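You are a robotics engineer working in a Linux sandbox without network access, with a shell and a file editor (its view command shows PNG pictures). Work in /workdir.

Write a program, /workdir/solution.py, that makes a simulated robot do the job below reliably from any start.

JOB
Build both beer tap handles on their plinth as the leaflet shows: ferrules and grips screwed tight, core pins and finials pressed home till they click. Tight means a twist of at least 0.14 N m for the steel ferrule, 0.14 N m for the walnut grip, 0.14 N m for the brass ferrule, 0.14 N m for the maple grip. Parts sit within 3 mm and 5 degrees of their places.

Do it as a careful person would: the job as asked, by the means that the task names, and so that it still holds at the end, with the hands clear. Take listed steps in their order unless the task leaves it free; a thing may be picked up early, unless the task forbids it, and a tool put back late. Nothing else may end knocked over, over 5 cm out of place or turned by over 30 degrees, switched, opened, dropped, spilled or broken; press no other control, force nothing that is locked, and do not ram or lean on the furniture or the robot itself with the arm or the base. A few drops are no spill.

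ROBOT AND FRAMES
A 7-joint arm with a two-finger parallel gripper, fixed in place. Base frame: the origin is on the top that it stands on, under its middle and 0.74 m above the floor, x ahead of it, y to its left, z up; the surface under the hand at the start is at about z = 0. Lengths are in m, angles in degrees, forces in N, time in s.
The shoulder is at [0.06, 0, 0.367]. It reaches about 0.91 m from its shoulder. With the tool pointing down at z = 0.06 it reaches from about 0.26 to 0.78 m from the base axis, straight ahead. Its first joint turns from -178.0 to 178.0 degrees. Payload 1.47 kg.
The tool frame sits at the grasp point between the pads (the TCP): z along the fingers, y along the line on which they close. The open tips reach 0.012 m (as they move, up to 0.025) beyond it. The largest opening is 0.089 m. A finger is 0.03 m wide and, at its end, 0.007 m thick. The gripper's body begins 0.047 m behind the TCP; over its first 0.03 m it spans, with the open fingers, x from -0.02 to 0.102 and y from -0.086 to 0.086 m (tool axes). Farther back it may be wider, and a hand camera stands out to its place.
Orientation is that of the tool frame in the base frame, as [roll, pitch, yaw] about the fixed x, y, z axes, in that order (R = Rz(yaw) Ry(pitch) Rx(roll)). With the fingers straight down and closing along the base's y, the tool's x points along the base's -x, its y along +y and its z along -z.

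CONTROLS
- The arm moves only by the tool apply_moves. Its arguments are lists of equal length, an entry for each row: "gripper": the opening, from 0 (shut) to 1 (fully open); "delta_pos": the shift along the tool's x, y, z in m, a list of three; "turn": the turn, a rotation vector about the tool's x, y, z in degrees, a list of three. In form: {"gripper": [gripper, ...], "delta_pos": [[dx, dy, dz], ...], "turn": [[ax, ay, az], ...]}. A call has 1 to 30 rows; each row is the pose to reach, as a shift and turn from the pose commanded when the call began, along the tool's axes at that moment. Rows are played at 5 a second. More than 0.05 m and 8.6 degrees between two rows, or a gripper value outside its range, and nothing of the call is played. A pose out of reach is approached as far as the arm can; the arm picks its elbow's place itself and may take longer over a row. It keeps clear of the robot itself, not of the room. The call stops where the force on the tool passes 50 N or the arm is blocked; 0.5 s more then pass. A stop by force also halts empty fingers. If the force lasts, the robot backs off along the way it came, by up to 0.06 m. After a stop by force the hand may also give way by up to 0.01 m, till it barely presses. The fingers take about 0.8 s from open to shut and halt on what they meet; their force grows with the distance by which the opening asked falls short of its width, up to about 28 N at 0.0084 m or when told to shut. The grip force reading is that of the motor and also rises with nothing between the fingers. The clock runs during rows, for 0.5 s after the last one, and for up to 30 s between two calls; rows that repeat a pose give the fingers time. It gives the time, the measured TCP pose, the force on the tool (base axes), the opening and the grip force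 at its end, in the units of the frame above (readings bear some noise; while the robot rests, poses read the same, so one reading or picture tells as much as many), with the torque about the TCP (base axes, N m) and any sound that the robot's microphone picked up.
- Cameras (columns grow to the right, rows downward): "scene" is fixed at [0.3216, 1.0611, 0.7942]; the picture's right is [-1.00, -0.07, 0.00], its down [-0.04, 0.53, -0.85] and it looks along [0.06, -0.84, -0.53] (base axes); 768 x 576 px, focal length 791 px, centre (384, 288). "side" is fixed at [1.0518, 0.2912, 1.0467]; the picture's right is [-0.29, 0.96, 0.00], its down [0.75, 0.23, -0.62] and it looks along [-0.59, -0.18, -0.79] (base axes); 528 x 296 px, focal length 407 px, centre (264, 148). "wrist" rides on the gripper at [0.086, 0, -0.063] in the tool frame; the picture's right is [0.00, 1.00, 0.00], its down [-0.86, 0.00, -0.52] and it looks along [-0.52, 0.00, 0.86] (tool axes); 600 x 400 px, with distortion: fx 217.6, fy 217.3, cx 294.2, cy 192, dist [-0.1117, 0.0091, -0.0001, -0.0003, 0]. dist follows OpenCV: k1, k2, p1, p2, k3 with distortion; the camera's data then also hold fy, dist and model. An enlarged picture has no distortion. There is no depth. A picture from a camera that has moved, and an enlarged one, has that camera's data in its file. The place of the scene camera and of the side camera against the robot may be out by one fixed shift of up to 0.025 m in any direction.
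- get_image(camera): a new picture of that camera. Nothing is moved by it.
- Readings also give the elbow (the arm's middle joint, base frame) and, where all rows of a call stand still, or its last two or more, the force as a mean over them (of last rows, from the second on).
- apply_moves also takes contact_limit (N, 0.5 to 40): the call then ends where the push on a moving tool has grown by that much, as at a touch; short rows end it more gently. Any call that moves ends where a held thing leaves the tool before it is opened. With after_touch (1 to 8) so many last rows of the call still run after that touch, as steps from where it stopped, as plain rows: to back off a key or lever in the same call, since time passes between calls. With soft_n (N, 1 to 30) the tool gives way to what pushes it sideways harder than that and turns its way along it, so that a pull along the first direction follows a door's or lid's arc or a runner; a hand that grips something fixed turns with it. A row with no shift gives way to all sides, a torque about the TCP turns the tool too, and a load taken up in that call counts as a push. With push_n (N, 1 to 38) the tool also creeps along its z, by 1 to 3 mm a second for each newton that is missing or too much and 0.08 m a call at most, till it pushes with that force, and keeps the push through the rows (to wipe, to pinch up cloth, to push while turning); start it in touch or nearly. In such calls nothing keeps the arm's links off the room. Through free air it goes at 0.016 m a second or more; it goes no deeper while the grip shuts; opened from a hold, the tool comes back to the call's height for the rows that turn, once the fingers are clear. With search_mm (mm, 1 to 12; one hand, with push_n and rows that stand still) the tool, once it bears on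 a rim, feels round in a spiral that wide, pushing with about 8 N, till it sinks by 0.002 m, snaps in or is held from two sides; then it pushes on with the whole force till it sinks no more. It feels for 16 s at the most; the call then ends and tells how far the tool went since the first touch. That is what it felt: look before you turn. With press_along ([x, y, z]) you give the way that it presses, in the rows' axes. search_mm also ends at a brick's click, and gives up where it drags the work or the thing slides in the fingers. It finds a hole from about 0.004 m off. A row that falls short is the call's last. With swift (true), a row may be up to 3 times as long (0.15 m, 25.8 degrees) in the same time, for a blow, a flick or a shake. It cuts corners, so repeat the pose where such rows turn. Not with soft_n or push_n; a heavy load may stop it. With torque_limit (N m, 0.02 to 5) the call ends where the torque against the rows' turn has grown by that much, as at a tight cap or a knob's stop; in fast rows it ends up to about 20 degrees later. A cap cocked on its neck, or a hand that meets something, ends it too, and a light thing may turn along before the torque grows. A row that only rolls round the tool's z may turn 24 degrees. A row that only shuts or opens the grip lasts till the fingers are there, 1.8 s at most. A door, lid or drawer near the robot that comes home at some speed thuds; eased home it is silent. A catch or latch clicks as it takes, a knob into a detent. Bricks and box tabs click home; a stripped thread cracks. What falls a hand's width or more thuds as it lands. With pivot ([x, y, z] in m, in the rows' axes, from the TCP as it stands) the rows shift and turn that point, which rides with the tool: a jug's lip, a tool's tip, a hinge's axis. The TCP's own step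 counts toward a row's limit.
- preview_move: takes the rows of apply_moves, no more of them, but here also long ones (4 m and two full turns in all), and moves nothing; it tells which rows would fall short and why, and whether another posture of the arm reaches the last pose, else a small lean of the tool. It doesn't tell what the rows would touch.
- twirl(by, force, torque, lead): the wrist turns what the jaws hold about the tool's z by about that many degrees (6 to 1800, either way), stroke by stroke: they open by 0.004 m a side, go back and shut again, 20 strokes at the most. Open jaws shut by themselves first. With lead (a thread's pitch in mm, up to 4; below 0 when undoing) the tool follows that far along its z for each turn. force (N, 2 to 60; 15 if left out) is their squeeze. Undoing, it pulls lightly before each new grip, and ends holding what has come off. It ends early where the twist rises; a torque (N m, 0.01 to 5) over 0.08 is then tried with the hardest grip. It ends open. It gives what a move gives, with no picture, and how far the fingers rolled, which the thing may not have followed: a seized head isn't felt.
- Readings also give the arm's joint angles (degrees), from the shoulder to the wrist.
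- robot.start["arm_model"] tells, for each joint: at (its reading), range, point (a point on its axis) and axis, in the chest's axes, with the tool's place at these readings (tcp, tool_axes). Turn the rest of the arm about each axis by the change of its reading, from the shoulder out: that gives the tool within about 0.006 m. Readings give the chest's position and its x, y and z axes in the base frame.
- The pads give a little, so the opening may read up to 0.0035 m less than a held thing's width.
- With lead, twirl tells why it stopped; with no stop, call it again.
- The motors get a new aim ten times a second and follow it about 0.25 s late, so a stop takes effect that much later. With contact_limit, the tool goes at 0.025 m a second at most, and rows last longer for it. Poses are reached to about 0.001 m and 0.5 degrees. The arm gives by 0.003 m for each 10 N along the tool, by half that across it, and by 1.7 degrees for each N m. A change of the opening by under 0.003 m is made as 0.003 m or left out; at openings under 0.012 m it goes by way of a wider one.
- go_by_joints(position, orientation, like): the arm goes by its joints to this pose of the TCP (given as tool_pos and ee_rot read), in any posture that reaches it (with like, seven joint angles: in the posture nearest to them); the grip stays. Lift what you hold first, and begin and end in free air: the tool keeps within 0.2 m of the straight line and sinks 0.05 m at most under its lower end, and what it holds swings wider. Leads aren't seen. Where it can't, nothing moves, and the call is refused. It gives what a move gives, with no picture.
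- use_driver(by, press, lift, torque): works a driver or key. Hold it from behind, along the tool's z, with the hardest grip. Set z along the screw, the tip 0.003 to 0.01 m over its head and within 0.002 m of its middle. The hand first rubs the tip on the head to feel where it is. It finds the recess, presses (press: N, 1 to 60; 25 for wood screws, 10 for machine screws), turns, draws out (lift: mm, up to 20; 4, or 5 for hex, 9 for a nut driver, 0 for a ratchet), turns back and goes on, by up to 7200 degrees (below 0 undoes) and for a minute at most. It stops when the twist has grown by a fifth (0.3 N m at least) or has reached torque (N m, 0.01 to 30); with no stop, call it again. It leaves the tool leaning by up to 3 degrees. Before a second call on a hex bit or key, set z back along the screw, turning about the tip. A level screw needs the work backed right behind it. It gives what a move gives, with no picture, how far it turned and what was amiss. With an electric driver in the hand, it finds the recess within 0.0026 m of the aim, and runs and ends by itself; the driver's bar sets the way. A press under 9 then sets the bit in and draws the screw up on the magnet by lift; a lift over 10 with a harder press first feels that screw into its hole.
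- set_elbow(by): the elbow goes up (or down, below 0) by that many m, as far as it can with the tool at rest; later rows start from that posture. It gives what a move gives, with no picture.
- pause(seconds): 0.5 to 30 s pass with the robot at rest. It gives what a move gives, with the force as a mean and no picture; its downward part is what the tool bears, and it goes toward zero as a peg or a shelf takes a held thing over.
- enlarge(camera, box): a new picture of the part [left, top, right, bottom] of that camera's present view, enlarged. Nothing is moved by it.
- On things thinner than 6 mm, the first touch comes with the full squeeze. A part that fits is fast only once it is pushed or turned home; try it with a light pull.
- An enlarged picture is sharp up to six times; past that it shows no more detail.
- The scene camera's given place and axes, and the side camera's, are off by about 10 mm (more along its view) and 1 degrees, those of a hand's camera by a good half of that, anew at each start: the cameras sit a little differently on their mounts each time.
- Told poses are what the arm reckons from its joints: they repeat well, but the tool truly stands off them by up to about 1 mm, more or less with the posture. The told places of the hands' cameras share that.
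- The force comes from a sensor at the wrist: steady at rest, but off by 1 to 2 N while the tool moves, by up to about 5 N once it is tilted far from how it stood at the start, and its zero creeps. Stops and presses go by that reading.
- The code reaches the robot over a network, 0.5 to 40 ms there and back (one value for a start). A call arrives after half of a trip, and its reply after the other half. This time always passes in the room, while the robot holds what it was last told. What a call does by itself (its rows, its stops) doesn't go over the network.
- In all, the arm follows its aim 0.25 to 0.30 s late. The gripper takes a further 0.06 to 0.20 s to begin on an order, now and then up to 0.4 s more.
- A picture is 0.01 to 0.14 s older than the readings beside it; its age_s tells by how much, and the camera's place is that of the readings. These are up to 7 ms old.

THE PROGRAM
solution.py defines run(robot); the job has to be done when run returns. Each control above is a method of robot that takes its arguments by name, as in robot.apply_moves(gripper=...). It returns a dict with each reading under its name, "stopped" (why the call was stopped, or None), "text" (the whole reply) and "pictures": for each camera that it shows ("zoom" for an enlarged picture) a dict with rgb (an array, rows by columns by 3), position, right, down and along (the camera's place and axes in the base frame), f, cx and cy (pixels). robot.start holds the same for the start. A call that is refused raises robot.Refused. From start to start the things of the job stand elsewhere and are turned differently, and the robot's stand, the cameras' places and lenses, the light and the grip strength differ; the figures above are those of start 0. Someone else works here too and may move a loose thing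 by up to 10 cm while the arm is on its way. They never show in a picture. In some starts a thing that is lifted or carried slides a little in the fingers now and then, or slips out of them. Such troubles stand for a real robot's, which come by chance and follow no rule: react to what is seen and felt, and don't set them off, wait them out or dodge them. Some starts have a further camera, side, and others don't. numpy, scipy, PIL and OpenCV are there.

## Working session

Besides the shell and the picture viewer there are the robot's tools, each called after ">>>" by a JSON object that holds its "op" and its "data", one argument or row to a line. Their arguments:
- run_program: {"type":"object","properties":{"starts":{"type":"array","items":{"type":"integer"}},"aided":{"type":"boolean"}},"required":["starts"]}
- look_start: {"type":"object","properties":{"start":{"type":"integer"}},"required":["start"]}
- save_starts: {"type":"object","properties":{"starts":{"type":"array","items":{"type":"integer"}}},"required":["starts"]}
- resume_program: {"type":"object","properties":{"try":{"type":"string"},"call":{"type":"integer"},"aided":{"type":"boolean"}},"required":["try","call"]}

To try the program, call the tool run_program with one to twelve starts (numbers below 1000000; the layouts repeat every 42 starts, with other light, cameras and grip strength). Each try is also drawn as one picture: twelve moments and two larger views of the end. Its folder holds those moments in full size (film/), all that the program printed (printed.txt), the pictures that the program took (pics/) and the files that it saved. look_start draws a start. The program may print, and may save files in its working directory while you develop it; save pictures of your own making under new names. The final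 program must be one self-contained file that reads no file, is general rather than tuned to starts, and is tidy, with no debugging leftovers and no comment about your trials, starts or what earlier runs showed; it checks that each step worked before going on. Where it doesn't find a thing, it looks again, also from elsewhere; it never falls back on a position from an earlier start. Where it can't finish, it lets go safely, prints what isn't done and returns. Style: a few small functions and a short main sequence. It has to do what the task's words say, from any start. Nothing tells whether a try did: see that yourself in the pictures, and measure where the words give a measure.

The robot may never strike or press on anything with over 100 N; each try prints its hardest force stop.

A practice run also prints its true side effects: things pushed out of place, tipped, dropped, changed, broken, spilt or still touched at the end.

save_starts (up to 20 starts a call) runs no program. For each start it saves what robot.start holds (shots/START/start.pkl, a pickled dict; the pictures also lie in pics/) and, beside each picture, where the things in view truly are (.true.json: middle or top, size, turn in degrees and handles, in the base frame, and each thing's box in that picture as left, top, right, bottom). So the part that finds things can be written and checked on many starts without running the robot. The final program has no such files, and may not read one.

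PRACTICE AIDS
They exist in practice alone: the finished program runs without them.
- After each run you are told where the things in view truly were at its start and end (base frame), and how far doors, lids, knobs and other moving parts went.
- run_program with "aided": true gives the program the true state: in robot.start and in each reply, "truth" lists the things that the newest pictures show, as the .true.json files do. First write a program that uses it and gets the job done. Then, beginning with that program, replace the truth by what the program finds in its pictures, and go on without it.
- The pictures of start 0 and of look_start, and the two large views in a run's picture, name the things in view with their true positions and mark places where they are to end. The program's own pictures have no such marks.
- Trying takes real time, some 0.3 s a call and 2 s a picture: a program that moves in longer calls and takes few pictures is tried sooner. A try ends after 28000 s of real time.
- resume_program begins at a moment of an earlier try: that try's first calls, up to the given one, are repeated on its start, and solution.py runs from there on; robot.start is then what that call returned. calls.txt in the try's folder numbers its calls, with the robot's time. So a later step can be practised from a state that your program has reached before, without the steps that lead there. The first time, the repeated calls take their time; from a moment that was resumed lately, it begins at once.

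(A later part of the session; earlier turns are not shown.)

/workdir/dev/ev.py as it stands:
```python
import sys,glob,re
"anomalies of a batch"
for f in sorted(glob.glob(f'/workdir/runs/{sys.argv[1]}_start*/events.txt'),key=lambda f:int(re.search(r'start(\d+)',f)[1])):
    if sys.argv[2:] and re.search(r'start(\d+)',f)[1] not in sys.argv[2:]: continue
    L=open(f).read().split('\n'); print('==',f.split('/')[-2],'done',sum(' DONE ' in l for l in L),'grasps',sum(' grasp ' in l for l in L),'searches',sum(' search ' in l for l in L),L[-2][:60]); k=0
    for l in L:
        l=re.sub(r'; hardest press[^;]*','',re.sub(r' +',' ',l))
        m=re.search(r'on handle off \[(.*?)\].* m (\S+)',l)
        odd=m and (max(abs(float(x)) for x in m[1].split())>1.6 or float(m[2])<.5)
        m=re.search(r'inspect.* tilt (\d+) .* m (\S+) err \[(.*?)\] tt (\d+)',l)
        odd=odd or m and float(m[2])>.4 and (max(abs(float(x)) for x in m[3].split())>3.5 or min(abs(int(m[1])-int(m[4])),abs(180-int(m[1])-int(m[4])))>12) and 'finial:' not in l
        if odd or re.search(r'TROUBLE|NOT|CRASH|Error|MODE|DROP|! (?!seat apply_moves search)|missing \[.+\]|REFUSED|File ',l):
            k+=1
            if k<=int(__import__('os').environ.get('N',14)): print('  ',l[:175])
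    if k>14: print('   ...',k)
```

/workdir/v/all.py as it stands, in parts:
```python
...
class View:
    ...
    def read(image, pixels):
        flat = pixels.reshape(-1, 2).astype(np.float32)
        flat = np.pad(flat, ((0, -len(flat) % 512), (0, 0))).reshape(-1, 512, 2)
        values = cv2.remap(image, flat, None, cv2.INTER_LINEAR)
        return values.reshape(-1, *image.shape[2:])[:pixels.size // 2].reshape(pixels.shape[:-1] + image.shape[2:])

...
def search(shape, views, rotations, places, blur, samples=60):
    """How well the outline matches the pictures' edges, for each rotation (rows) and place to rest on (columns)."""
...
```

>>> {"op": "run_program", "data": {
  "starts": [10,23,30,12,33,35,17],
  "aided": true
}}

```text
start 10: the program ran to its end; ended at 667 s after 267 calls; force stops 0; side effects: none; picture: runs/028_start10/film.png
truly, at the start (base frame, m): red collar middle [0.261, 0.029, 0.006], turned -147.0 degrees; white collar middle [0.101, 0.441, 0.006], turned -30.0 degrees; wooden barrel middle [0.339, 0.218, 0.021], turned -166.0 degrees; black collar middle [0.327, 0.484, 0.02], turned 148.0 degrees; blue collar middle [0.087, 0.368, 0.006], turned -14.0 degrees; wooden hop cone middle [0.423, 0.639, 0.021], turned 34.0 degrees; steel ferrule middle [0.188, 0.472, 0.013], turned -136.0 degrees; walnut grip middle [-0.11, 0.267, 0.016], turned -89.0 degrees; steel core pin middle [0.008, 0.281, 0.063], turned -136.0 degrees; steel finial middle [0.296, 0.267, 0.015], turned 174.0 degrees; brass ferrule middle [0.323, 0.314, 0.013], turned 68.0 degrees; maple grip middle [0.301, 0.654, 0.016], turned -99.0 degrees; brass core pin middle [0.325, 0.583, 0.063], turned -137.0 degrees; brass finial middle [0.501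, 0.589, 0.016], turned 45.0 degrees
truly, at the end (base frame, m): red collar middle [0.261, 0.029, 0.006], turned -147.0 degrees; white collar middle [0.101, 0.441, 0.006], turned -30.0 degrees; wooden barrel middle [0.339, 0.218, 0.021], turned -166.0 degrees; black collar middle [0.327, 0.484, 0.02], turned 148.0 degrees; blue collar middle [0.087, 0.368, 0.006], turned -14.0 degrees; wooden hop cone middle [0.423, 0.639, 0.021], turned 34.0 degrees; steel ferrule middle [0.184, 0.336, 0.043], turned -167.0 degrees; walnut grip middle [-0.106, 0.279, 0.016], turned -95.0 degrees; steel core pin middle [0.008, 0.281, 0.063], turned -136.0 degrees; steel finial middle [0.296, 0.267, 0.015], turned 174.0 degrees; brass ferrule middle [0.258, 0.409, 0.043], turned -179.0 degrees; maple grip middle [0.301, 0.654, 0.016], turned -99.0 degrees; brass core pin middle [0.325, 0.583, 0.063], turned -137.0 degrees; brass finial middle [0.501, 0.589, 0.016], turned 45.0 degrees; barrel handle rack middle [0.076, 0.21, 0.02], turned 44.0 degrees; tap handle leaflet middle [0.031, 0.563, 0.133], turned 45.0 degrees
walnut grip: no way to get the hand there; trying again
Stopped: no place to look from. Not done: walnut grip, maple grip, steel pin, brass pin, red collar, black collar, barrel, hop cone, white collar, blue collar, steel finial, brass finial

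start 23: the program ran to its end; ended at 2148 s after 1062 calls; force stops 0; side effects: none; picture: runs/028_start23/film.png
truly, at the start (base frame, m): red collar middle [0.253, 0.439, 0.02], turned -13.0 degrees; white collar middle [0.345, 0.331, 0.02], turned 3.0 degrees; wooden barrel middle [0.21, 0.249, 0.021], turned -155.0 degrees; black collar middle [0.219, -0.236, 0.006], turned -133.0 degrees; blue collar middle [0.155, 0.05, 0.006], turned 14.0 degrees; wooden hop cone middle [0.166, 0.156, 0.021], turned 83.0 degrees; steel ferrule middle [0.365, 0.24, 0.013], turned -142.0 degrees; walnut grip middle [0.255, 0.51, 0.015], turned 5.0 degrees; steel core pin middle [0.356, 0.391, 0.063], turned 82.0 degrees; steel finial middle [0.343, 0.092, 0.015], turned 42.0 degrees; brass ferrule middle [0.408, -0.108, 0.013], turned 177.0 degrees; maple grip middle [0.378, 0.155, 0.016], turned -9.0 degrees; brass core pin middle [0.346, -0.074, 0.063], turned 93.0 degrees; brass finial middle [0.23, 0.005, 0.016], turned 161.0 degrees; barrel handle rack middle [0.259, 0.405, 0.02], turned -98.0 degrees; tap handle leaflet middle [0.522, 0.145, 0.133], turned -91.0 degrees
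truly, at the end (base frame, m): red collar middle [0.257, 0.182, 0.116], turned 24.0 degrees; white collar middle [0.256, 0.183, 0.17], turned 0.0 degrees; wooden barrel middle [0.257, 0.183, 0.143], turned 152.0 degrees; black collar middle [0.257, 0.078, 0.116], turned -51.0 degrees; blue collar middle [0.255, 0.078, 0.17], turned 24.0 degrees; wooden hop cone middle [0.256, 0.078, 0.143], turned 81.0 degrees; steel ferrule middle [0.257, 0.182, 0.043], turned -68.0 degrees; walnut grip middle [0.257, 0.182, 0.079], turned -176.0 degrees; steel core pin middle [0.256, 0.182, 0.141], turned 93.0 degrees; steel finial middle [0.256, 0.183, 0.191], turned 72.0 degrees; brass ferrule middle [0.257, 0.078, 0.043], turned -79.0 degrees; maple grip middle [0.257, 0.078, 0.079], turned -71.0 degrees; brass finial middle [0.254, 0.078, 0.193], turned -114.0 degrees; barrel handle rack middle [0.259, 0.405, 0.02], turned -98.0 degrees
brass finial: it slipped; trying again
Both tap handles are built.

start 30: the program ran to its end; ended at 1725 s after 913 calls; force stops 0; side effects: none; picture: runs/028_start30/film.png
truly, at the start (base frame, m): red collar middle [0.24, 0.363, 0.02], turned -172.0 degrees; white collar middle [0.168, 0.049, 0.006], turned -123.0 degrees; wooden barrel middle [0.296, 0.195, 0.021], turned -10.0 degrees; black collar middle [0.788, 0.357, 0.006], turned -63.0 degrees; blue collar middle [0.439, 0.214, 0.006], turned 90.0 degrees; wooden hop cone middle [0.419, 0.409, 0.021], turned -147.0 degrees; steel ferrule middle [0.077, 0.386, 0.013], turned -104.0 degrees; walnut grip middle [0.349, 0.218, 0.016], turned -106.0 degrees; steel core pin middle [0.178, 0.418, 0.063], turned -179.0 degrees; steel finial middle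 [0.362, 0.17, 0.015], turned -64.0 degrees; brass ferrule middle [0.555, 0.263, 0.013], turned 99.0 degrees; maple grip middle [0.786, 0.273, 0.016], turned -10.0 degrees; brass core pin middle [0.645, 0.4, 0.063], turned 180.0 degrees; brass finial middle [0.484, 0.385, 0.016], turned 69.0 degrees; hop handle rack middle [0.645, 0.302, 0.02], turned 0.0 degrees; tap handle leaflet middle [0.455, 0.574, 0.133], turned -1.0 degrees
truly, at the end (base frame, m): red collar middle [0.368, 0.306, 0.116], turned 172.0 degrees; white collar middle [0.368, 0.307, 0.17], turned -126.0 degrees; wooden barrel middle [0.368, 0.307, 0.143], turned -1.0 degrees; black collar middle [0.472, 0.306, 0.116], turned -66.0 degrees; blue collar middle [0.472, 0.307, 0.17], turned 104.0 degrees; wooden hop cone middle [0.472, 0.307, 0.143], turned -158.0 degrees; steel ferrule middle [0.368, 0.307, 0.043], turned -39.0 degrees; walnut grip middle [0.368, 0.307, 0.079], turned 57.0 degrees; steel core pin middle [0.368, 0.307, 0.141], turned 149.0 degrees; steel finial middle [0.368, 0.306, 0.191], turned -43.0 degrees; brass ferrule middle [0.472, 0.307, 0.043], turned -97.0 degrees; maple grip middle [0.472, 0.307, 0.079], turned -105.0 degrees; brass core pin middle [0.473, 0.307, 0.141], turned -178.0 degrees; brass finial middle [0.473, 0.306, 0.193], turned 34.0 degrees; barrel handle rack middle [0.179, 0.321, 0.02], turned 1.0 degrees; tap handle leaflet middle [0.455, 0.574, 0.133], turned -1.0 degrees
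maple grip: it slipped; trying again
black collar: it slipped; trying again
white collar: the fingers did not get it; trying again
Both tap handles are built.

start 12: the program ran to its end; ended at 1571 s after 786 calls; force stops 0; side effects: none; picture: runs/028_start12/film.png
truly, at the start (base frame, m): red collar middle [0.232, 0.063, 0.006], turned -102.0 degrees; white collar middle [-0.028, -0.172, 0.006], turned -129.0 degrees; wooden barrel middle [0.332, -0.031, 0.021], turned -60.0 degrees; black collar middle [0.039, -0.199, 0.006], turned -103.0 degrees; blue collar middle [-0.154, -0.308, 0.006], turned 141.0 degrees; wooden hop cone middle [0.143, -0.425, 0.021], turned 48.0 degrees; steel ferrule middle [0.422, -0.25, 0.013], turned -72.0 degrees; walnut grip middle [0.199, -0.093, 0.03], turned -37.0 degrees; steel core pin middle [0.313, -0.211, 0.063], turned 44.0 degrees; steel finial middle [0.232, -0.403, 0.015], turned -46.0 degrees; brass ferrule middle [0.08, -0.603, 0.013], turned 80.0 degrees; maple grip middle [0.065, -0.438, 0.028], turned -72.0 degrees; brass core pin middle [0.071, -0.508, 0.063], turned 50.0 degrees; brass finial middle [0.015, -0.613, 0.016], turned 137.0 degrees; barrel handle rack middle [0.245, -0.141, 0.02], turned -136.0 degrees
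truly, at the end (base frame, m): red collar middle [0.169, -0.265, 0.116], turned 165.0 degrees; white collar middle [0.168, -0.264, 0.17], turned -88.0 degrees; wooden barrel middle [0.169, -0.265, 0.143], turned -114.0 degrees; black collar middle [0.095, -0.338, 0.116], turned -94.0 degrees; blue collar middle [0.095, -0.338, 0.17], turned 177.0 degrees; wooden hop cone middle [0.095, -0.339, 0.143], turned 73.0 degrees; steel ferrule middle [0.169, -0.265, 0.043], turned 66.0 degrees; walnut grip middle [0.169, -0.265, 0.079], turned 28.0 degrees; steel core pin middle [0.169, -0.264, 0.141], turned 12.0 degrees; steel finial middle [0.168, -0.264, 0.191], turned 102.0 degrees; brass ferrule middle [0.095, -0.339, 0.043], turned 169.0 degrees; maple grip middle [0.095, -0.339, 0.079], turned -81.0 degrees; brass core pin middle [0.095, -0.339, 0.141], turned 50.0 degrees; brass finial middle [0.095, -0.338, 0.193], turned 147.0 degrees; tap handle leaflet middle [0.322, -0.492, 0.133], turned -135.0 degrees; hop handle rack middle [-0.005, -0.446, 0.02], turned -130.0 degrees
Both tap handles are built.

start 33: the program ran to its end; ended at 1504 s after 756 calls; force stops 0; side effects: none; picture: runs/028_start33/film.png
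truly, at the start (base frame, m): red collar middle [0.4, -0.022, 0.02], turned 154.0 degrees; white collar middle [0.542, 0.062, 0.006], turned -150.0 degrees; wooden barrel middle [0.226, -0.009, 0.021], turned 113.0 degrees; black collar middle [0.334, -0.271, 0.006], turned 115.0 degrees; blue collar middle [0.177, -0.119, 0.006], turned 55.0 degrees; wooden hop cone middle [0.31, -0.035, 0.021], turned 63.0 degrees; steel ferrule middle [0.248, 0.072, 0.013], turned 44.0 degrees; walnut grip middle [0.394, -0.206, 0.016], turned 7.0 degrees; steel core pin middle [0.498, -0.067, 0.063], turned 45.0 degrees; steel finial middle [0.457, -0.166, 0.015], turned -130.0 degrees; brass ferrule middle [0.053, -0.307, 0.027], turned -7.0 degrees; maple grip middle [0.064, -0.464, 0.016], turned -152.0 degrees; brass core pin middle [0.137, -0.34, 0.063], turned 37.0 degrees; brass finial middle [0.266, -0.308, 0.016], turned 139.0 degrees; tap handle leaflet middle [0.502, -0.324, 0.133], turned -135.0 degrees; barrel handle rack middle [0.429, 0.002, 0.02], turned -135.0 degrees
truly, at the end (base frame, m): red collar middle [0.31, -0.124, 0.116], turned 129.0 degrees; white collar middle [0.31, -0.123, 0.17], turned 171.0 degrees; wooden barrel middle [0.31, -0.123, 0.143], turned 83.0 degrees; black collar middle [0.237, -0.197, 0.116], turned 161.0 degrees; blue collar middle [0.237, -0.198, 0.17], turned -18.0 degrees; wooden hop cone middle [0.237, -0.198, 0.143], turned -62.0 degrees; steel ferrule middle [0.31, -0.124, 0.043], turned 78.0 degrees; walnut grip middle [0.31, -0.124, 0.079], turned 133.0 degrees; steel core pin middle [0.31, -0.123, 0.141], turned 30.0 degrees; steel finial middle [0.309, -0.123, 0.191], turned 168.0 degrees; brass ferrule middle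 [0.237, -0.197, 0.043], turned 22.0 degrees; maple grip middle [0.237, -0.197, 0.079], turned 51.0 degrees; brass core pin middle [0.237, -0.197, 0.141], turned 60.0 degrees; brass finial middle [0.237, -0.198, 0.193], turned 148.0 degrees; barrel handle rack middle [0.429, 0.002, 0.02], turned -135.0 degrees
brass ferrule: it slipped; trying again
Both tap handles are built.

start 35: the program ran to its end; ended at 3460 s after 2190 calls; force stops 0; side effects: tap low a on the floor; picture: runs/028_start35/film.png
truly, at the start (base frame, m): red collar middle [0.391, 0.153, 0.02], turned -77.0 degrees; white collar middle [0.294, 0.024, 0.006], turned -118.0 degrees; wooden barrel middle [0.325, -0.276, 0.021], turned 87.0 degrees; black collar middle [0.016, -0.362, 0.006], turned -37.0 degrees; blue collar middle [0.276, -0.46, 0.006], turned -93.0 degrees; wooden hop cone middle [0.208, -0.285, 0.034], turned 151.0 degrees; steel ferrule middle [0.605, -0.084, 0.013], turned -78.0 degrees; walnut grip middle [0.495, 0.089, 0.03], turned 9.0 degrees; steel core pin middle [0.471, 0.031, 0.063], turned 43.0 degrees; steel finial middle [0.443, -0.082, 0.015], turned 87.0 degrees; brass ferrule middle [0.348, -0.203, 0.013], turned 79.0 degrees; maple grip middle [0.2, -0.14, 0.016], turned 57.0 degrees; brass core pin middle [0.216, -0.35, 0.063], turned 45.0 degrees; brass finial middle [0.204, -0.023, 0.016], turned -41.0 degrees; barrel handle rack middle [0.404, 0.102, 0.02], turned -137.0 degrees
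truly, at the end (base frame, m): red collar middle [1.57, 2.737, -0.722], turned -176.0 degrees; white collar middle [0.294, 0.024, 0.006], turned -118.0 degrees; wooden barrel middle [0.325, -0.276, 0.021], turned 87.0 degrees; black collar middle [0.016, -0.362, 0.006], turned -37.0 degrees; blue collar middle [0.276, -0.46, 0.006], turned -93.0 degrees; wooden hop cone middle [0.208, -0.285, 0.034], turned 151.0 degrees; steel ferrule middle [0.346, -0.088, 0.043], turned 116.0 degrees; walnut grip middle [0.346, -0.088, 0.079], turned 59.0 degrees; steel core pin middle [0.344, -0.089, 0.142], turned -25.0 degrees; steel finial middle [0.443, -0.082, 0.015], turned 87.0 degrees; brass ferrule middle [0.272, -0.162, 0.043], turned 73.0 degrees; maple grip middle [0.272, -0.162, 0.079], turned -60.0 degrees; brass core pin middle [0.271, -0.161, 0.142], turned 82.0 degrees; brass finial middle [0.204, -0.023, 0.016], turned -41.0 degrees; tap handle leaflet middle [0.499, -0.315, 0.133], turned -135.0 degrees; barrel handle rack middle [0.404, 0.102, 0.02], turned -137.0 degrees
walnut grip: it slipped; trying again
steel pin: dropped on purpose; trying again
red collar: it slipped; trying again
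red collar: it was not found; trying again
red collar: it was not found; trying again
red collar: it was not found; trying again
red collar: it was not found; trying again
red collar: it was not found; trying again
red collar: it was not found; trying again
red collar: it was not found; trying again
Stopped: the red collar could not be fitted. Not done: red collar, black collar, barrel, hop cone, white collar, blue collar, steel finial, brass finial

start 17: the program ran to its end; ended at 1649 s after 873 calls; force stops 0; side effects: none; picture: runs/028_start17/film.png
truly, at the start (base frame, m): red collar middle [0.157, -0.146, 0.006], turned 132.0 degrees; white collar middle [0.085, -0.377, 0.006], turned -11.0 degrees; wooden barrel middle [0.417, -0.194, 0.035], turned 25.0 degrees; black collar middle [0.404, -0.712, 0.006], turned -177.0 degrees; blue collar middle [0.225, -0.702, 0.02], turned 131.0 degrees; wooden hop cone middle [0.187, -0.317, 0.021], turned -145.0 degrees; steel ferrule middle [0.355, -0.219, 0.027], turned 145.0 degrees; walnut grip middle [0.408, -0.429, 0.016], turned 25.0 degrees; steel core pin middle [0.4, -0.144, 0.063], turned 100.0 degrees; steel finial middle [0.229, -0.086, 0.015], turned 172.0 degrees; brass ferrule middle [0.276, -0.658, 0.027], turned -36.0 degrees; maple grip middle [0.382, -0.356, 0.015], turned -100.0 degrees; brass core pin middle [0.319, -0.665, 0.063], turned 69.0 degrees; brass finial middle [0.197, -0.436, 0.016], turned -135.0 degrees; barrel handle rack middle [0.303, -0.16, 0.02], turned -80.0 degrees; tap handle leaflet middle [0.575, -0.412, 0.133], turned -89.0 degrees
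truly, at the end (base frame, m): red collar middle [0.307, -0.368, 0.116], turned 70.0 degrees; white collar middle [0.306, -0.368, 0.17], turned 17.0 degrees; wooden barrel middle [0.307, -0.368, 0.143], turned 17.0 degrees; black collar middle [0.307, -0.472, 0.116], turned 117.0 degrees; blue collar middle [0.307, -0.471, 0.17], turned 135.0 degrees; wooden hop cone middle [0.307, -0.471, 0.143], turned -135.0 degrees; steel ferrule middle [0.307, -0.368, 0.043], turned 159.0 degrees; walnut grip middle [0.307, -0.368, 0.079], turned 93.0 degrees; steel core pin middle [0.307, -0.368, 0.141], turned 69.0 degrees; steel finial middle [0.306, -0.369, 0.191], turned -161.0 degrees; brass ferrule middle [0.307, -0.472, 0.043], turned 130.0 degrees; maple grip middle [0.307, -0.472, 0.079], turned -170.0 degrees; brass core pin middle [0.308, -0.471, 0.141], turned 82.0 degrees; brass finial middle [0.308, -0.47, 0.193], turned -129.0 degrees; hop handle rack middle [0.227, -0.63, 0.02], turned -111.0 degrees
Both tap handles are built.
```

```bash
cd /workdir && N=16 python3 dev/ev.py 028; for s in 10 12 17 23 30 33 35; do echo $s $(grep -c REFUSED runs/028_start$s/log.txt) $(grep -c " go_by_joints " runs/028_start$s/log.txt); done
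```

```text
== 028_start10 done 2 grasps 5 searches 0 267 END mem 356 cpu 248 t 667.3
   263 TROUBLE in enter no way to get the hand there
   263 TROUBLE in set_down no way to get the hand there
   263 TROUBLE in enter no way to get the hand there
   263 TROUBLE in set_down no way to get the hand there
   266 TROUBLE in seen_on_handle no place to look from
   266 TROUBLE in mount no place to look from
== 028_start12 done 14 grasps 21 searches 5 786 END mem 359 cpu 239 t 1570.5
   539 on handle off [-0.1 1.2 1.7] brass pin at [ 94.7 -336.5 142.7] tilt 0 sc 0.56 m 0.71 err [-0.3 1.5 -0.3] tt 1
   576 ! seat apply_moves out of reach, approached as far as the arm can: row 1 (row 1: the arm would meet the robot's body; short by 0.022 m and 0.0 degrees)
== 028_start17 done 14 grasps 22 searches 3 873 END mem 340 cpu 269 t 1648.7
   227 NOT still there brass ferrule
   562 on handle off [-2.3 1.2 1.3] brass pin at [ 303.6 -471. 142.3] tilt 0 sc 0.63 m 0.78 err [-2.4 -0. 0.3] tt 2
   836 pushed foot 173.0 clicks 0 NOT
   872 on handle off [0.8 1.8 0.8] brass finial at [ 306.7 -470.5 192.8] tilt 0 sc 0.78 m 0.71 err [-1.3 -0.5 -0.2] tt 1
== 028_start23 done 14 grasps 26 searches 9 1062 END mem 431 cpu 782 t 2147.7
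   271 ! make_room/set_down go_by_joints heard: thud
   273 ! make_room/set_down apply_moves stopped in row 1: the held thing left the tool
   273 TROUBLE in enter it slipped
   273 TROUBLE in set_down it slipped
   327 NOT still there hop cone
   386 TROUBLE in inspect no place to look from
   386 TROUBLE in inspect no place to look from
   386 TROUBLE in inspect no place to look from
   386 TROUBLE in inspect no place to look from
   386 stock taken t=812.5 missing ['hop cone']
   386 TROUBLE in inspect no place to look from
   593 TOUCH OFF (NOT on) walnut grip held now [-0.6 0. 37.2]
   708 on handle off [-1.8 -0.7 0.5] steel pin at [254.7 182.2 141.5] tilt 0 sc 0.55 m 0.69 err [-1.3 0.2 -0.5] tt 1
   934 on handle off [-2.4 -0.1 -0.2] blue collar at [253.8 78.7 169.8] tilt 0 sc 0.74 m 0.62 err [-0.2 0.7 -0.2] tt 0
   1010 ! take apply_moves stopped in row 6: the held thing left the tool
   1010 TROUBLE in take it slipped
   ... 18
== 028_start30 done 14 grasps 25 searches 2 913 END mem 402 cpu 295 t 1725.4
   330 ! take apply_moves stopped in row 5: the held thing left the tool
   330 TROUBLE in take it slipped
   338 NOT seen on handle
   602 ! take apply_moves stopped in row 5: the held thing left the tool
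   602 TROUBLE in take it slipped
   610 NOT seen on handle
   720 TROUBLE in close_on the fingers did not get it
   720 TROUBLE in take the fingers did not get it
   728 NOT seen on handle
== 028_start33 done 14 grasps 18 searches 1 756 END mem 361 cpu 261 t 1504.4
   210 ! set_down apply_moves heard: thud ; stopped in row 14: the held thing left the tool
   210 TROUBLE in enter it slipped
   210 TROUBLE in set_down it slipped
   218 NOT seen on handle
   428 TOUCH OFF (NOT on) steel pin held now [-0.3 0. 48.9]
== 028_start35 done 6 grasps 15 searches 4 2190 END mem 463 cpu 847 t 3459.8
   0 MODE drop('steel pin','black collar','brass finial')
   292 ! take apply_moves stopped in row 5: the held thing left the tool
   292 TROUBLE in take it slipped
   300 NOT seen on handle
   455 DROPPING steel pin [ 0.4208 -0.0155 0.2298]
   456 ! seat apply_moves heard: thud
   457 TROUBLE in seat dropped on purpose
   465 NOT seen on handle
   537 MODE lying pin: planned top heading -172
   583 on handle off [-2.4 -0.4 0.9] steel pin at [342.4 -89.4 141.9] tilt 0 sc 0.52 m 0.64 err [-1.6 -0.4 -0.1] tt 2
   625 on handle off [-1.8 0.7 0.6] brass pin at [ 269.3 -161.6 141.6] tilt 0 sc 0.53 m 0.67 err [-1.7 -0.6 -0.4] tt 2
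   634 ! seat go_by_joints heard: thud ; stopped: the held thing left the tool
   634 TROUBLE in enter it slipped
   634 TROUBLE in seat it slipped
   636 ! let_go apply_moves heard: thud, thud
   642 NOT seen on handle
   ... 45
10 2 93
12 10 202
17 9 221
23 2 322
30 2 249
33 9 210
35 25 943
```

```bash
cd /workdir && cat > v/s1.py <<'E'
import re,glob,numpy as np
for f in sorted(glob.glob('runs/02[2-9]_start*/log.txt')+glob.glob('runs/03*_start*/log.txt')):
    L=open(f).read().split('\n'); prev=None; part=None; grab=None
    for i,l in enumerate(L):
        if l.startswith('## grasp'): part=l[9:l.index(' cost')]
        m=re.search(r" t (\S+) (\[.*?\])",l)
        if m and not l.startswith('##'):
            t,p=float(m[1]),np.array(eval(m[2]))
            if 'take/close_on' in l: grab=(t,p)
            if 'left the tool' in l:
                end=None
                for k in L[i:]:
                    mm=re.search(r'## inspect .*?: '+part+r' at \[(.*?)\] .* err \[(.*?)\]',k)
                    if mm: end=(np.array(mm[1].split(),float)-np.array(mm[2].split(),float))/1000; break
                d=np.linalg.norm((end-p)[:2]) if end is not None else np.nan
                print(f[5:16],l.split()[0],f'{part:14s}',l.split()[1][-9:],l.split()[2][:5],f'z {p[2]:.2f} from {prev[1][2]:.2f} moved {np.linalg.norm((p-prev[1])[:2]):.2f} since grab {t-grab[0]:.1f}s -> away {d:.2f}')
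            prev=(t,p)
E
python3 v/s1.py; awk '$1>=626 && $1<=637' runs/028_start35/log.txt | cut -c1-250
```

```text
022_start1/ 369 brass ferrule  set_down mv20 z 0.10 from 0.11 moved 0.10 since grab 6.5s -> away 0.08
022_start15 176 steel ferrule  seat go_by z 0.11 from 0.11 moved 0.30 since grab 4.2s -> away 0.07
022_start9/ 247 steel ferrule  take mv6 z 0.07 from 0.03 moved 0.00 since grab 1.4s -> away nan
022_start9/ 421 maple grip     take mv6 z 0.11 from 0.04 moved 0.02 since grab 1.9s -> away 0.04
023_start15 189 steel ferrule  take mv6 z 0.10 from 0.03 moved 0.02 since grab 1.9s -> away 0.06
023_start15 863 brass finial   set_down mv3 z 0.20 from 0.10 moved 0.00 since grab 4.6s -> away 0.34
023_start15 1004 brass finial   take mv6 z 0.10 from 0.03 moved 0.00 since grab 1.9s -> away 0.10
023_start7/ 164 steel finial   set_down go_by z 0.11 from 0.11 moved 0.26 since grab 6.8s -> away 0.07
023_start7/ 242 steel finial   set_down mv20 z 0.10 from 0.11 moved 0.02 since grab 6.7s -> away 0.09
023_start9/ 168 steel ferrule  set_down mv20 z 0.10 from 0.11 moved 0.09 since grab 5.5s -> away 0.08
023_start9/ 261 steel ferrule  take mv5 z 0.11 from 0.03 moved 0.00 since grab 1.6s -> away 0.04
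023_start9/ 517 brass ferrule  set_down mv13 z 0.20 from 0.18 moved 0.37 since grab 13.3s -> away 0.46
024_start23 163 steel ferrule  set_down go_by z 0.12 from 0.14 moved 0.12 since grab 6.3s -> away 0.16
024_start23 398 walnut grip    set_down mv7 z 0.11 from 0.12 moved 0.08 since grab 9.1s -> away 0.06
024_start9/ 185 steel ferrule  seat mv1 z 0.11 from 0.11 moved 0.00 since grab 2.4s -> away 0.22
024_start9/ 692 barrel         seat go_by z 0.26 from 0.26 moved 0.11 since grab 4.4s -> away 0.05
024_start9/ 914 brass finial   take mv5 z 0.09 from 0.03 moved 0.00 since grab 1.4s -> away 0.00
026_start14 312 maple grip     take mv6 z 0.12 from 0.05 moved 0.01 since grab 2.1s -> away 0.04
026_start21 543 brass pin      seat go_by z 0.22 from 0.26 moved 0.06 since grab 5.6s -> away 0.15
026_start23 221 brass ferrule  take mv5 z 0.11 from 0.03 moved 0.01 since grab 1.5s -> away 0.08
026_start23 349 brass ferrule  seat go_by z 0.12 from 0.11 moved 0.22 since grab 4.0s -> away 0.03
026_start23 594 maple grip     seat go_by z 0.20 from 0.20 moved 0.00 since grab 3.6s -> away 0.01
026_start28 277 walnut grip    take mv6 z 0.11 from 0.04 moved 0.02 since grab 1.9s -> away 0.01
026_start28 589 black collar   seat go_by z 0.27 from 0.26 moved 0.11 since grab 4.4s -> away 0.02
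026_start30 245 brass ferrule  set_down mv2 z 0.17 from 0.09 moved 0.00 since grab 4.6s -> away 0.14
028_start23 273 hop cone       /set_down mv3 z 0.17 from 0.17 moved 0.00 since grab 5.4s -> away 0.08
028_start23 1010 brass finial   take mv6 z 0.11 from 0.03 moved 0.00 since grab 2.1s -> away 0.01
028_start30 330 maple grip     take mv5 z 0.11 from 0.04 moved 0.02 since grab 1.9s -> away 0.08
028_start30 602 black collar   take mv5 z 0.10 from 0.03 moved 0.00 since grab 1.7s -> away 0.02
028_start33 210 brass ferrule  set_down mv20 z 0.21 from 0.23 moved 0.25 since grab 9.3s -> away 0.09
028_start35 292 walnut grip    take mv5 z 0.11 from 0.05 moved 0.00 since grab 1.3s -> away 0.01
028_start35 634 red collar     seat go_by z 0.26 from 0.26 moved 0.22 since grab 4.7s -> away 3.05
626 take go_by_joints  [25, 13, 0, 151, 1, 17, 0] t 1413.2 [0.39, 0.1523, 0.0891] [179.8, 0.1, 24.1] F [0.4, 0.2, 0.8] Tz 0.01 q [25, 12, 0, 151, -1, 17, 1] w 0.026 | 
628 enlarge take/still_there
629 take/close_on mv1   t 1414.6 [0.3898, 0.1518, 0.0889] [179.9, 0.0, 24.1] F [0.0, 0.3, 0.2] Tz 0.01 q [25, 12, 0, 151, 0, 17, 1] w 0.052 | 
630 take/close_on mv15 {'contact_limit': 4}  t 1418.1 [0.3905, 0.1533, 0.0445] [179.9, 0.0, 24.1] F [0.2, 0.2, 0.2] Tz 0.0 q [25, 22, 0, 149, -1, 9, 1] w 0.052 | 
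631 take/close_on mv1   t 1420.0 [0.3906, 0.1531, 0.0445] [179.9, 0.0, 24.1] F [0.2, 0.5, 0.2] Tz 0.01 q [25, 22, 0, 149, -1, 9, 1] w 0.0347 | 
632 take mv5   t 1421.5 [0.3895, 0.1517, 0.1189] [-179.8, 0.3, 23.6] F [-0.1, 0.3, -0.4] Tz 0.0 q [24, 6, 1, 151, 0, 23, 1] w 0.0347 | 
633 seat mv4   t 1423.1 [0.3893, 0.1518, 0.2605] [-179.9, 0.3, 23.6] F [0.3, 0.1, -0.2] Tz 0.01 q [23, -15, 1, 144, 1, 51, 1] w 0.0347 | 
634 seat go_by_joints  [-17, -29, 0, 156, 0, 54, 0] t 1424.7 [0.3599, -0.0654, 0.2611] [-179.0, 0.0, -12.4] F [0.4, 1.0, 0.3] Tz 0.0 q [-12, -28, -1, 154, 0, 53, -1] w 0.0 | heard: thud ; stopped: the held thing left the tool
635 let_go mv1   t 1425.6 [0.3602, -0.0644, 0.2609] [-179.0, 0.0, -12.3] F [0.1, 0.4, 0.4] Tz -0.01 q [-11, -28, -1, 154, 0, 53, 0] w 0.0161 | 
636 let_go mv4   t 1427.0 [0.3597, -0.0642, 0.3213] [-179.0, 0.0, -12.3] F [-0.1, 0.2, 0.0] Tz 0.0 q [-11, -32, -1, 147, 0, 65, 0] w 0.0161 | heard: thud, thud
637 seen_on_handle/look go_by_joints  [-11, -13, 0, 132, 0, 66, 0] t 1428.3 [0.431, -0.0719, 0.3107] [179.9, 4.9, -10.8] F [0.1, 0.3, 0.0] Tz 0.01 q [-10, -13, 0, 132, 0, 65, 0] w 0.0161 | 
```

```bash
cd /workdir && awk '$1>=240 && $1<=267' runs/028_start10/log.txt | cut -c1-250; tail -22 runs/028_start10/events.txt | cut -c1-200; echo; awk '$1>=255 && $1<=470' runs/028_start23/events.txt | cut -c1-170
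```

```text
240 regrip mv1   t 483.6 [0.2588, 0.409, 0.1409] [-179.8, -0.2, 64.4] F [0.0, 0.1, -0.2] Tz -0.02 q [62, 16, 2, 132, 0, 32, 0] w 0.0412 | 
241 regrip go_by_joints  [64, 16, 0, 132, 0, 32, 0] t 484.3 [0.2587, 0.4089, 0.1407] [-179.8, -0.2, 64.4] F [0.0, 0.1, -0.1] Tz -0.02 q [62, 16, 2, 132, 0, 32, 0] w 0.0412 | 
243 regrip mv1   t 485.1 [0.2588, 0.4101, 0.102] [180.0, 0.3, 63.9] F [-0.4, -0.2, 0.1] Tz -0.02 q [63, 22, 1, 132, -1, 27, 1] w 0.0412 | 
244 regrip/close_on mv1   t 485.9 [0.2586, 0.4097, 0.102] [180.0, 0.2, 63.9] F [-0.1, -0.3, -0.1] Tz -0.01 q [63, 22, 1, 132, -1, 27, 1] w 0.0412 | 
245 regrip/close_on mv15 {'contact_limit': 4}  t 489.5 [0.2586, 0.4094, 0.0579] [180.0, 0.3, 63.9] F [-0.1, -0.2, 0.0] Tz -0.01 q [65, 29, 0, 131, 0, 21, 0] w 0.0412 | 
246 regrip/close_on mv1   t 490.7 [0.2576, 0.4098, 0.058] [179.7, 0.0, 64.1] F [-2.6, 0.5, 0.6] Tz -0.01 q [65, 29, -1, 131, 0, 20, 0] w 0.026 | 
247 screw twirl {'by': 1800, 'force': 15, 'torque': 0.22, 'lead': 1.5}  t 560.3 [0.2579, 0.4092, 0.0539] [179.9, -0.9, -57.9] F [-0.4, 0.0, -0.3] Tz -0.02 q [80, 31, -14, 130, 17, 22, 110] w 0.0393 | fingers rolled: 1040.0 ; strokes: 8 ; stopped: the
248 let_go mv1   t 561.5 [0.2579, 0.4092, 0.0539] [179.9, -0.9, -57.9] F [-0.4, 0.0, -0.3] Tz -0.02 q [80, 31, -14, 130, 17, 22, 110] w 0.0552 | 
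249 let_go mv4   t 562.9 [0.2577, 0.4097, 0.1137] [179.9, -0.9, -57.9] F [0.0, 0.0, -0.4] Tz -0.01 q [84, 21, -18, 131, 12, 30, 114] w 0.0552 | 
250 seen_on_handle/look go_by_joints  [63, 22, 0, 103, 0, 61, 0] t 565.9 [0.3047, 0.4798, 0.2371] [-179.9, 5.0, 63.1] F [0.2, -0.2, -0.6] Tz -0.02 q [60, 22, 3, 102, -1, 61, 1] w 0.0552 | 
251 enlarge seen_on_handle
252 seen_on_handle/look go_by_joints  [87, -21, 0, 167, 0, 17, 0] t 568.1 [0.0794, 0.3456, 0.2065] [179.9, -17.5, 86.9] F [0.2, -0.5, -0.4] Tz 0.04 q [84, -21, 3, 167, 3, 17, -2] w 0.0552 | 
253 enlarge seen_on_handle
254 seen_on_handle/look go_by_joints  [42, -28, 0, 165, 0, 34, 0] t 569.9 [0.29, 0.2068, 0.2179] [-180.0, -8.4, 42.1] F [-0.3, -0.1, 0.1] Tz 0.0 q [42, -28, 0, 165, 0, 34, 0] w 0.0552 | 
255 enlarge seen_on_handle
256 take go_by_joints  [105, 24, 0, 119, -165, -50, 80] t 603.9 [-0.0799, 0.2873, 0.1698] [-168.0, -9.9, -167.8] F [-0.2, -0.1, 0.2] Tz -0.03 q [108, 24, -3, 119, -165, -50, 81] w 0.0552 | 
258 take mv3   t 605.1 [-0.0801, 0.2869, 0.0775] [-167.5, -10.0, -167.8] F [-0.1, 0.2, -0.3] Tz -0.02 q [110, 37, -6, 118, -158, -40, 73] w 0.0504 | 
259 enlarge take/still_there
260 take/close_on mv1   t 606.3 [-0.0794, 0.2866, 0.0773] [-167.6, -10.0, -167.9] F [-0.1, 0.3, -0.5] Tz -0.02 q [109, 37, -6, 118, -158, -40, 72] w 0.0424 | 
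261 take/close_on mv15 {'contact_limit': 4}  t 609.8 [-0.0858, 0.2765, 0.034] [-167.9, -10.0, -168.1] F [-0.2, -0.2, 0.3] Tz -0.03 q [109, 42, -4, 118, -156, -34, 70] w 0.0424 | 
262 take/close_on mv1   t 610.8 [-0.0852, 0.2766, 0.0341] [-167.8, -10.0, -168.1] F [-0.2, -0.6, 0.6] Tz -0.02 q [109, 42, -4, 118, -156, -34, 70] w 0.0336 | 
263 take mv5   t 612.4 [-0.0798, 0.2869, 0.1072] [-167.9, -10.0, -168.0] F [-0.3, -0.5, -0.6] Tz -0.03 q [110, 32, -6, 119, -160, -43, 75] w 0.0336 | 
264  mv20 {'contact_limit': 3}  t 647.0 [-0.0805, 0.2878, 0.0338] [-167.9, -10.0, -168.1] F [-1.0, 0.0, 0.8] Tz -0.01 q [109, 43, -6, 116, -154, -35, 68] w 0.0336 | stopped in row 20: contact
265 let_go mv1   t 648.2 [-0.0805, 0.2878, 0.0338] [-167.9, -10.0, -168.1] F [-0.6, -0.3, -0.1] Tz 0.0 q [109, 43, -6, 116, -154, -35, 68] w 0.0496 | 
266 let_go mv4   t 649.6 [-0.0799, 0.287, 0.0942] [-167.9, -10.1, -168.1] F [-0.3, -0.1, 0.1] Tz -0.02 q [109, 34, -6, 119, -159, -41, 74] w 0.0496 | 
267  mv7   t 667.3 [-0.0799, 0.287, 0.3496] [-167.9, -10.0, -168.1] F [-0.6, 0.1, -0.3] Tz -0.01 q [115, 8, -9, 107, -168, -76, 89] w 0.0496 | 
170 grasp steel ferrule cost 0.4 fits 1 pitch 0 w 26+16 tilt 0 side 0 roll 4 in hand [ 0.  0. 11.]
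181 seated steel ferrule foot 29.5
191 screwed z 54.1
199 on handle off [-0.4  0.3  0.8] steel ferrule at [184.8 336.   43.2] tilt 0 sc 0.72 m 0.71 err [ 0.8 -0.   0.2] tt 0
199 DONE steel ferrule t=420.0
202 grasp brass ferrule cost 2.7 fits 0 pitch 75 w 26+16 tilt -15 side 0 roll 18 in hand [ 0.  0. 18.]
217 set down [0.4774 0.2468 0.0205] tool [179.4, -65.0, -29.1]
223 inspect brass ferrule: brass ferrule at [474.5 248.3  18.3] tilt 0 sc 0.75 m 0.73 err [ 0.5  0.3 -0.7] tt 0
226 grasp brass ferrule cost 0.4 fits 1 pitch 0 w 26+16 tilt 0 side 0 roll 5 in hand [ 0.  0. 11.]
237 seated brass ferrule foot 29.0
247 screwed z 53.9
255 on handle off [-0.4 -0.1  0.3] brass ferrule at [258.2 409.3  42.7] tilt 0 sc 0.76 m 0.75 err [ 0.2  0.3 -0.3] tt 0
255 DONE brass ferrule t=569.9
255 room made t=569.9
258 grasp walnut grip cost 7.0 fits 0 pitch -75 w 34+8 tilt 10 side -12 roll 75 in hand [22.  0. 23.]
263 TROUBLE in enter no way to get the hand there
263 TROUBLE in set_down no way to get the hand there
263 TROUBLE in enter no way to get the hand there
263 TROUBLE in set_down no way to get the hand there
266 TROUBLE in seen_on_handle no place to look from
266 TROUBLE in mount no place to look from
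267 END mem 356 cpu 248 t 667.3

261 on handle off [0.4 0.3 0.1] brass ferrule at [256.5  79.1  42.5] tilt 0 sc 0.73 m 0.71 err [-0.5  1.1 -0.5] tt 0
261 DONE brass ferrule t=610.1
264 grasp hop cone cost 0.9 fits 1 pitch -7 w 41+16 tilt -7 side 0 roll -56 in hand [-0.  0. 16.]
271   ! make_room/set_down go_by_joints  heard: thud
273   ! make_room/set_down apply_moves  stopped in row 1: the held thing left the tool
273 TROUBLE in enter it slipped
273 TROUBLE in set_down it slipped
281 inspect hop cone: hop cone at [ 10.5 444.7  21.5] tilt 0 sc 0.01 m -0.77 err [-85.5  39.7   0.5] tt 180
323 inspect hop cone: hop cone at [ 95.7 406.6  20.7] tilt 177 sc 0.51 m 0.51 err [-0.3  1.6 -0.3] tt 180
323 stock taken t=730.6 missing []
326 grasp hop cone cost 5.8 fits 0 pitch 142 w 41+16 tilt -36 side 3 roll 21 in hand [ 1.  0. 16.]
327 NOT still there hop cone
334 inspect hop cone: hop cone at [ 95.8 406.7  20.8] tilt 177 sc 0.51 m 0.48 err [-0.2  1.7 -0.2] tt 180
337 grasp hop cone cost 5.8 fits 0 pitch 142 w 41+16 tilt -35 side 3 roll 20 in hand [ 1.  0. 16.]
348 set down [0.0177 0.5223 0.0224] tool [-179.2, -52.7, 64.2]
354 inspect hop cone: hop cone at [ 24.1 521.8  20.8] tilt 43 sc 0.26 m 0.25 err [-0.9  1.8  0.8] tt 95
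386 TROUBLE in inspect no place to look from
386 TROUBLE in inspect no place to look from
386 TROUBLE in inspect no place to look from
386 TROUBLE in inspect no place to look from
386 stock taken t=812.5 missing ['hop cone']
386 TROUBLE in inspect no place to look from
393 inspect maple grip: maple grip at [378.  155.7  15.8] tilt 85 sc 0.80 m 0.79 err [ 0.   0.7 -0.2] tt 85
399 inspect steel pin: steel pin at [355.3 392.6  61.2] tilt 0 sc 0.56 m 0.70 err [-0.7  1.6 -1.8] tt 0
405 inspect brass pin: brass pin at [345.6 -73.5  61.5] tilt 0 sc 0.57 m 0.68 err [-0.4  0.5 -1.5] tt 0
411 inspect red collar: red collar at [252.7 440.7  20.3] tilt 8 sc 0.86 m 0.85 err [-0.3  1.7  0.3] tt 7
421 inspect black collar: black collar at [ 216.7 -235.9    2.7] tilt 0 sc 0.81 m 0.81 err [-2.3  0.1 -3.3] tt 0
427 inspect barrel: barrel at [209.3 250.3  21.1] tilt 0 sc 0.83 m 0.82 err [-0.7  1.3  0.1] tt 0
433 inspect white collar: white collar at [344.  331.6  19.3] tilt 0 sc 0.84 m 0.84 err [-1.   0.6 -0.7] tt 0
439 inspect blue collar: blue collar at [154.5  51.1   5.6] tilt 0 sc 0.78 m 0.75 err [-0.5  1.1 -0.4] tt 0
445 inspect steel finial: steel finial at [342.2  92.9  14.2] tilt 0 sc 0.80 m 0.78 err [-0.8  0.9 -0.8] tt 0
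451 inspect brass finial: brass finial at [229.8   6.1  16.3] tilt 0 sc 0.75 m 0.66 err [-0.2  1.1  0.3] tt 0
```

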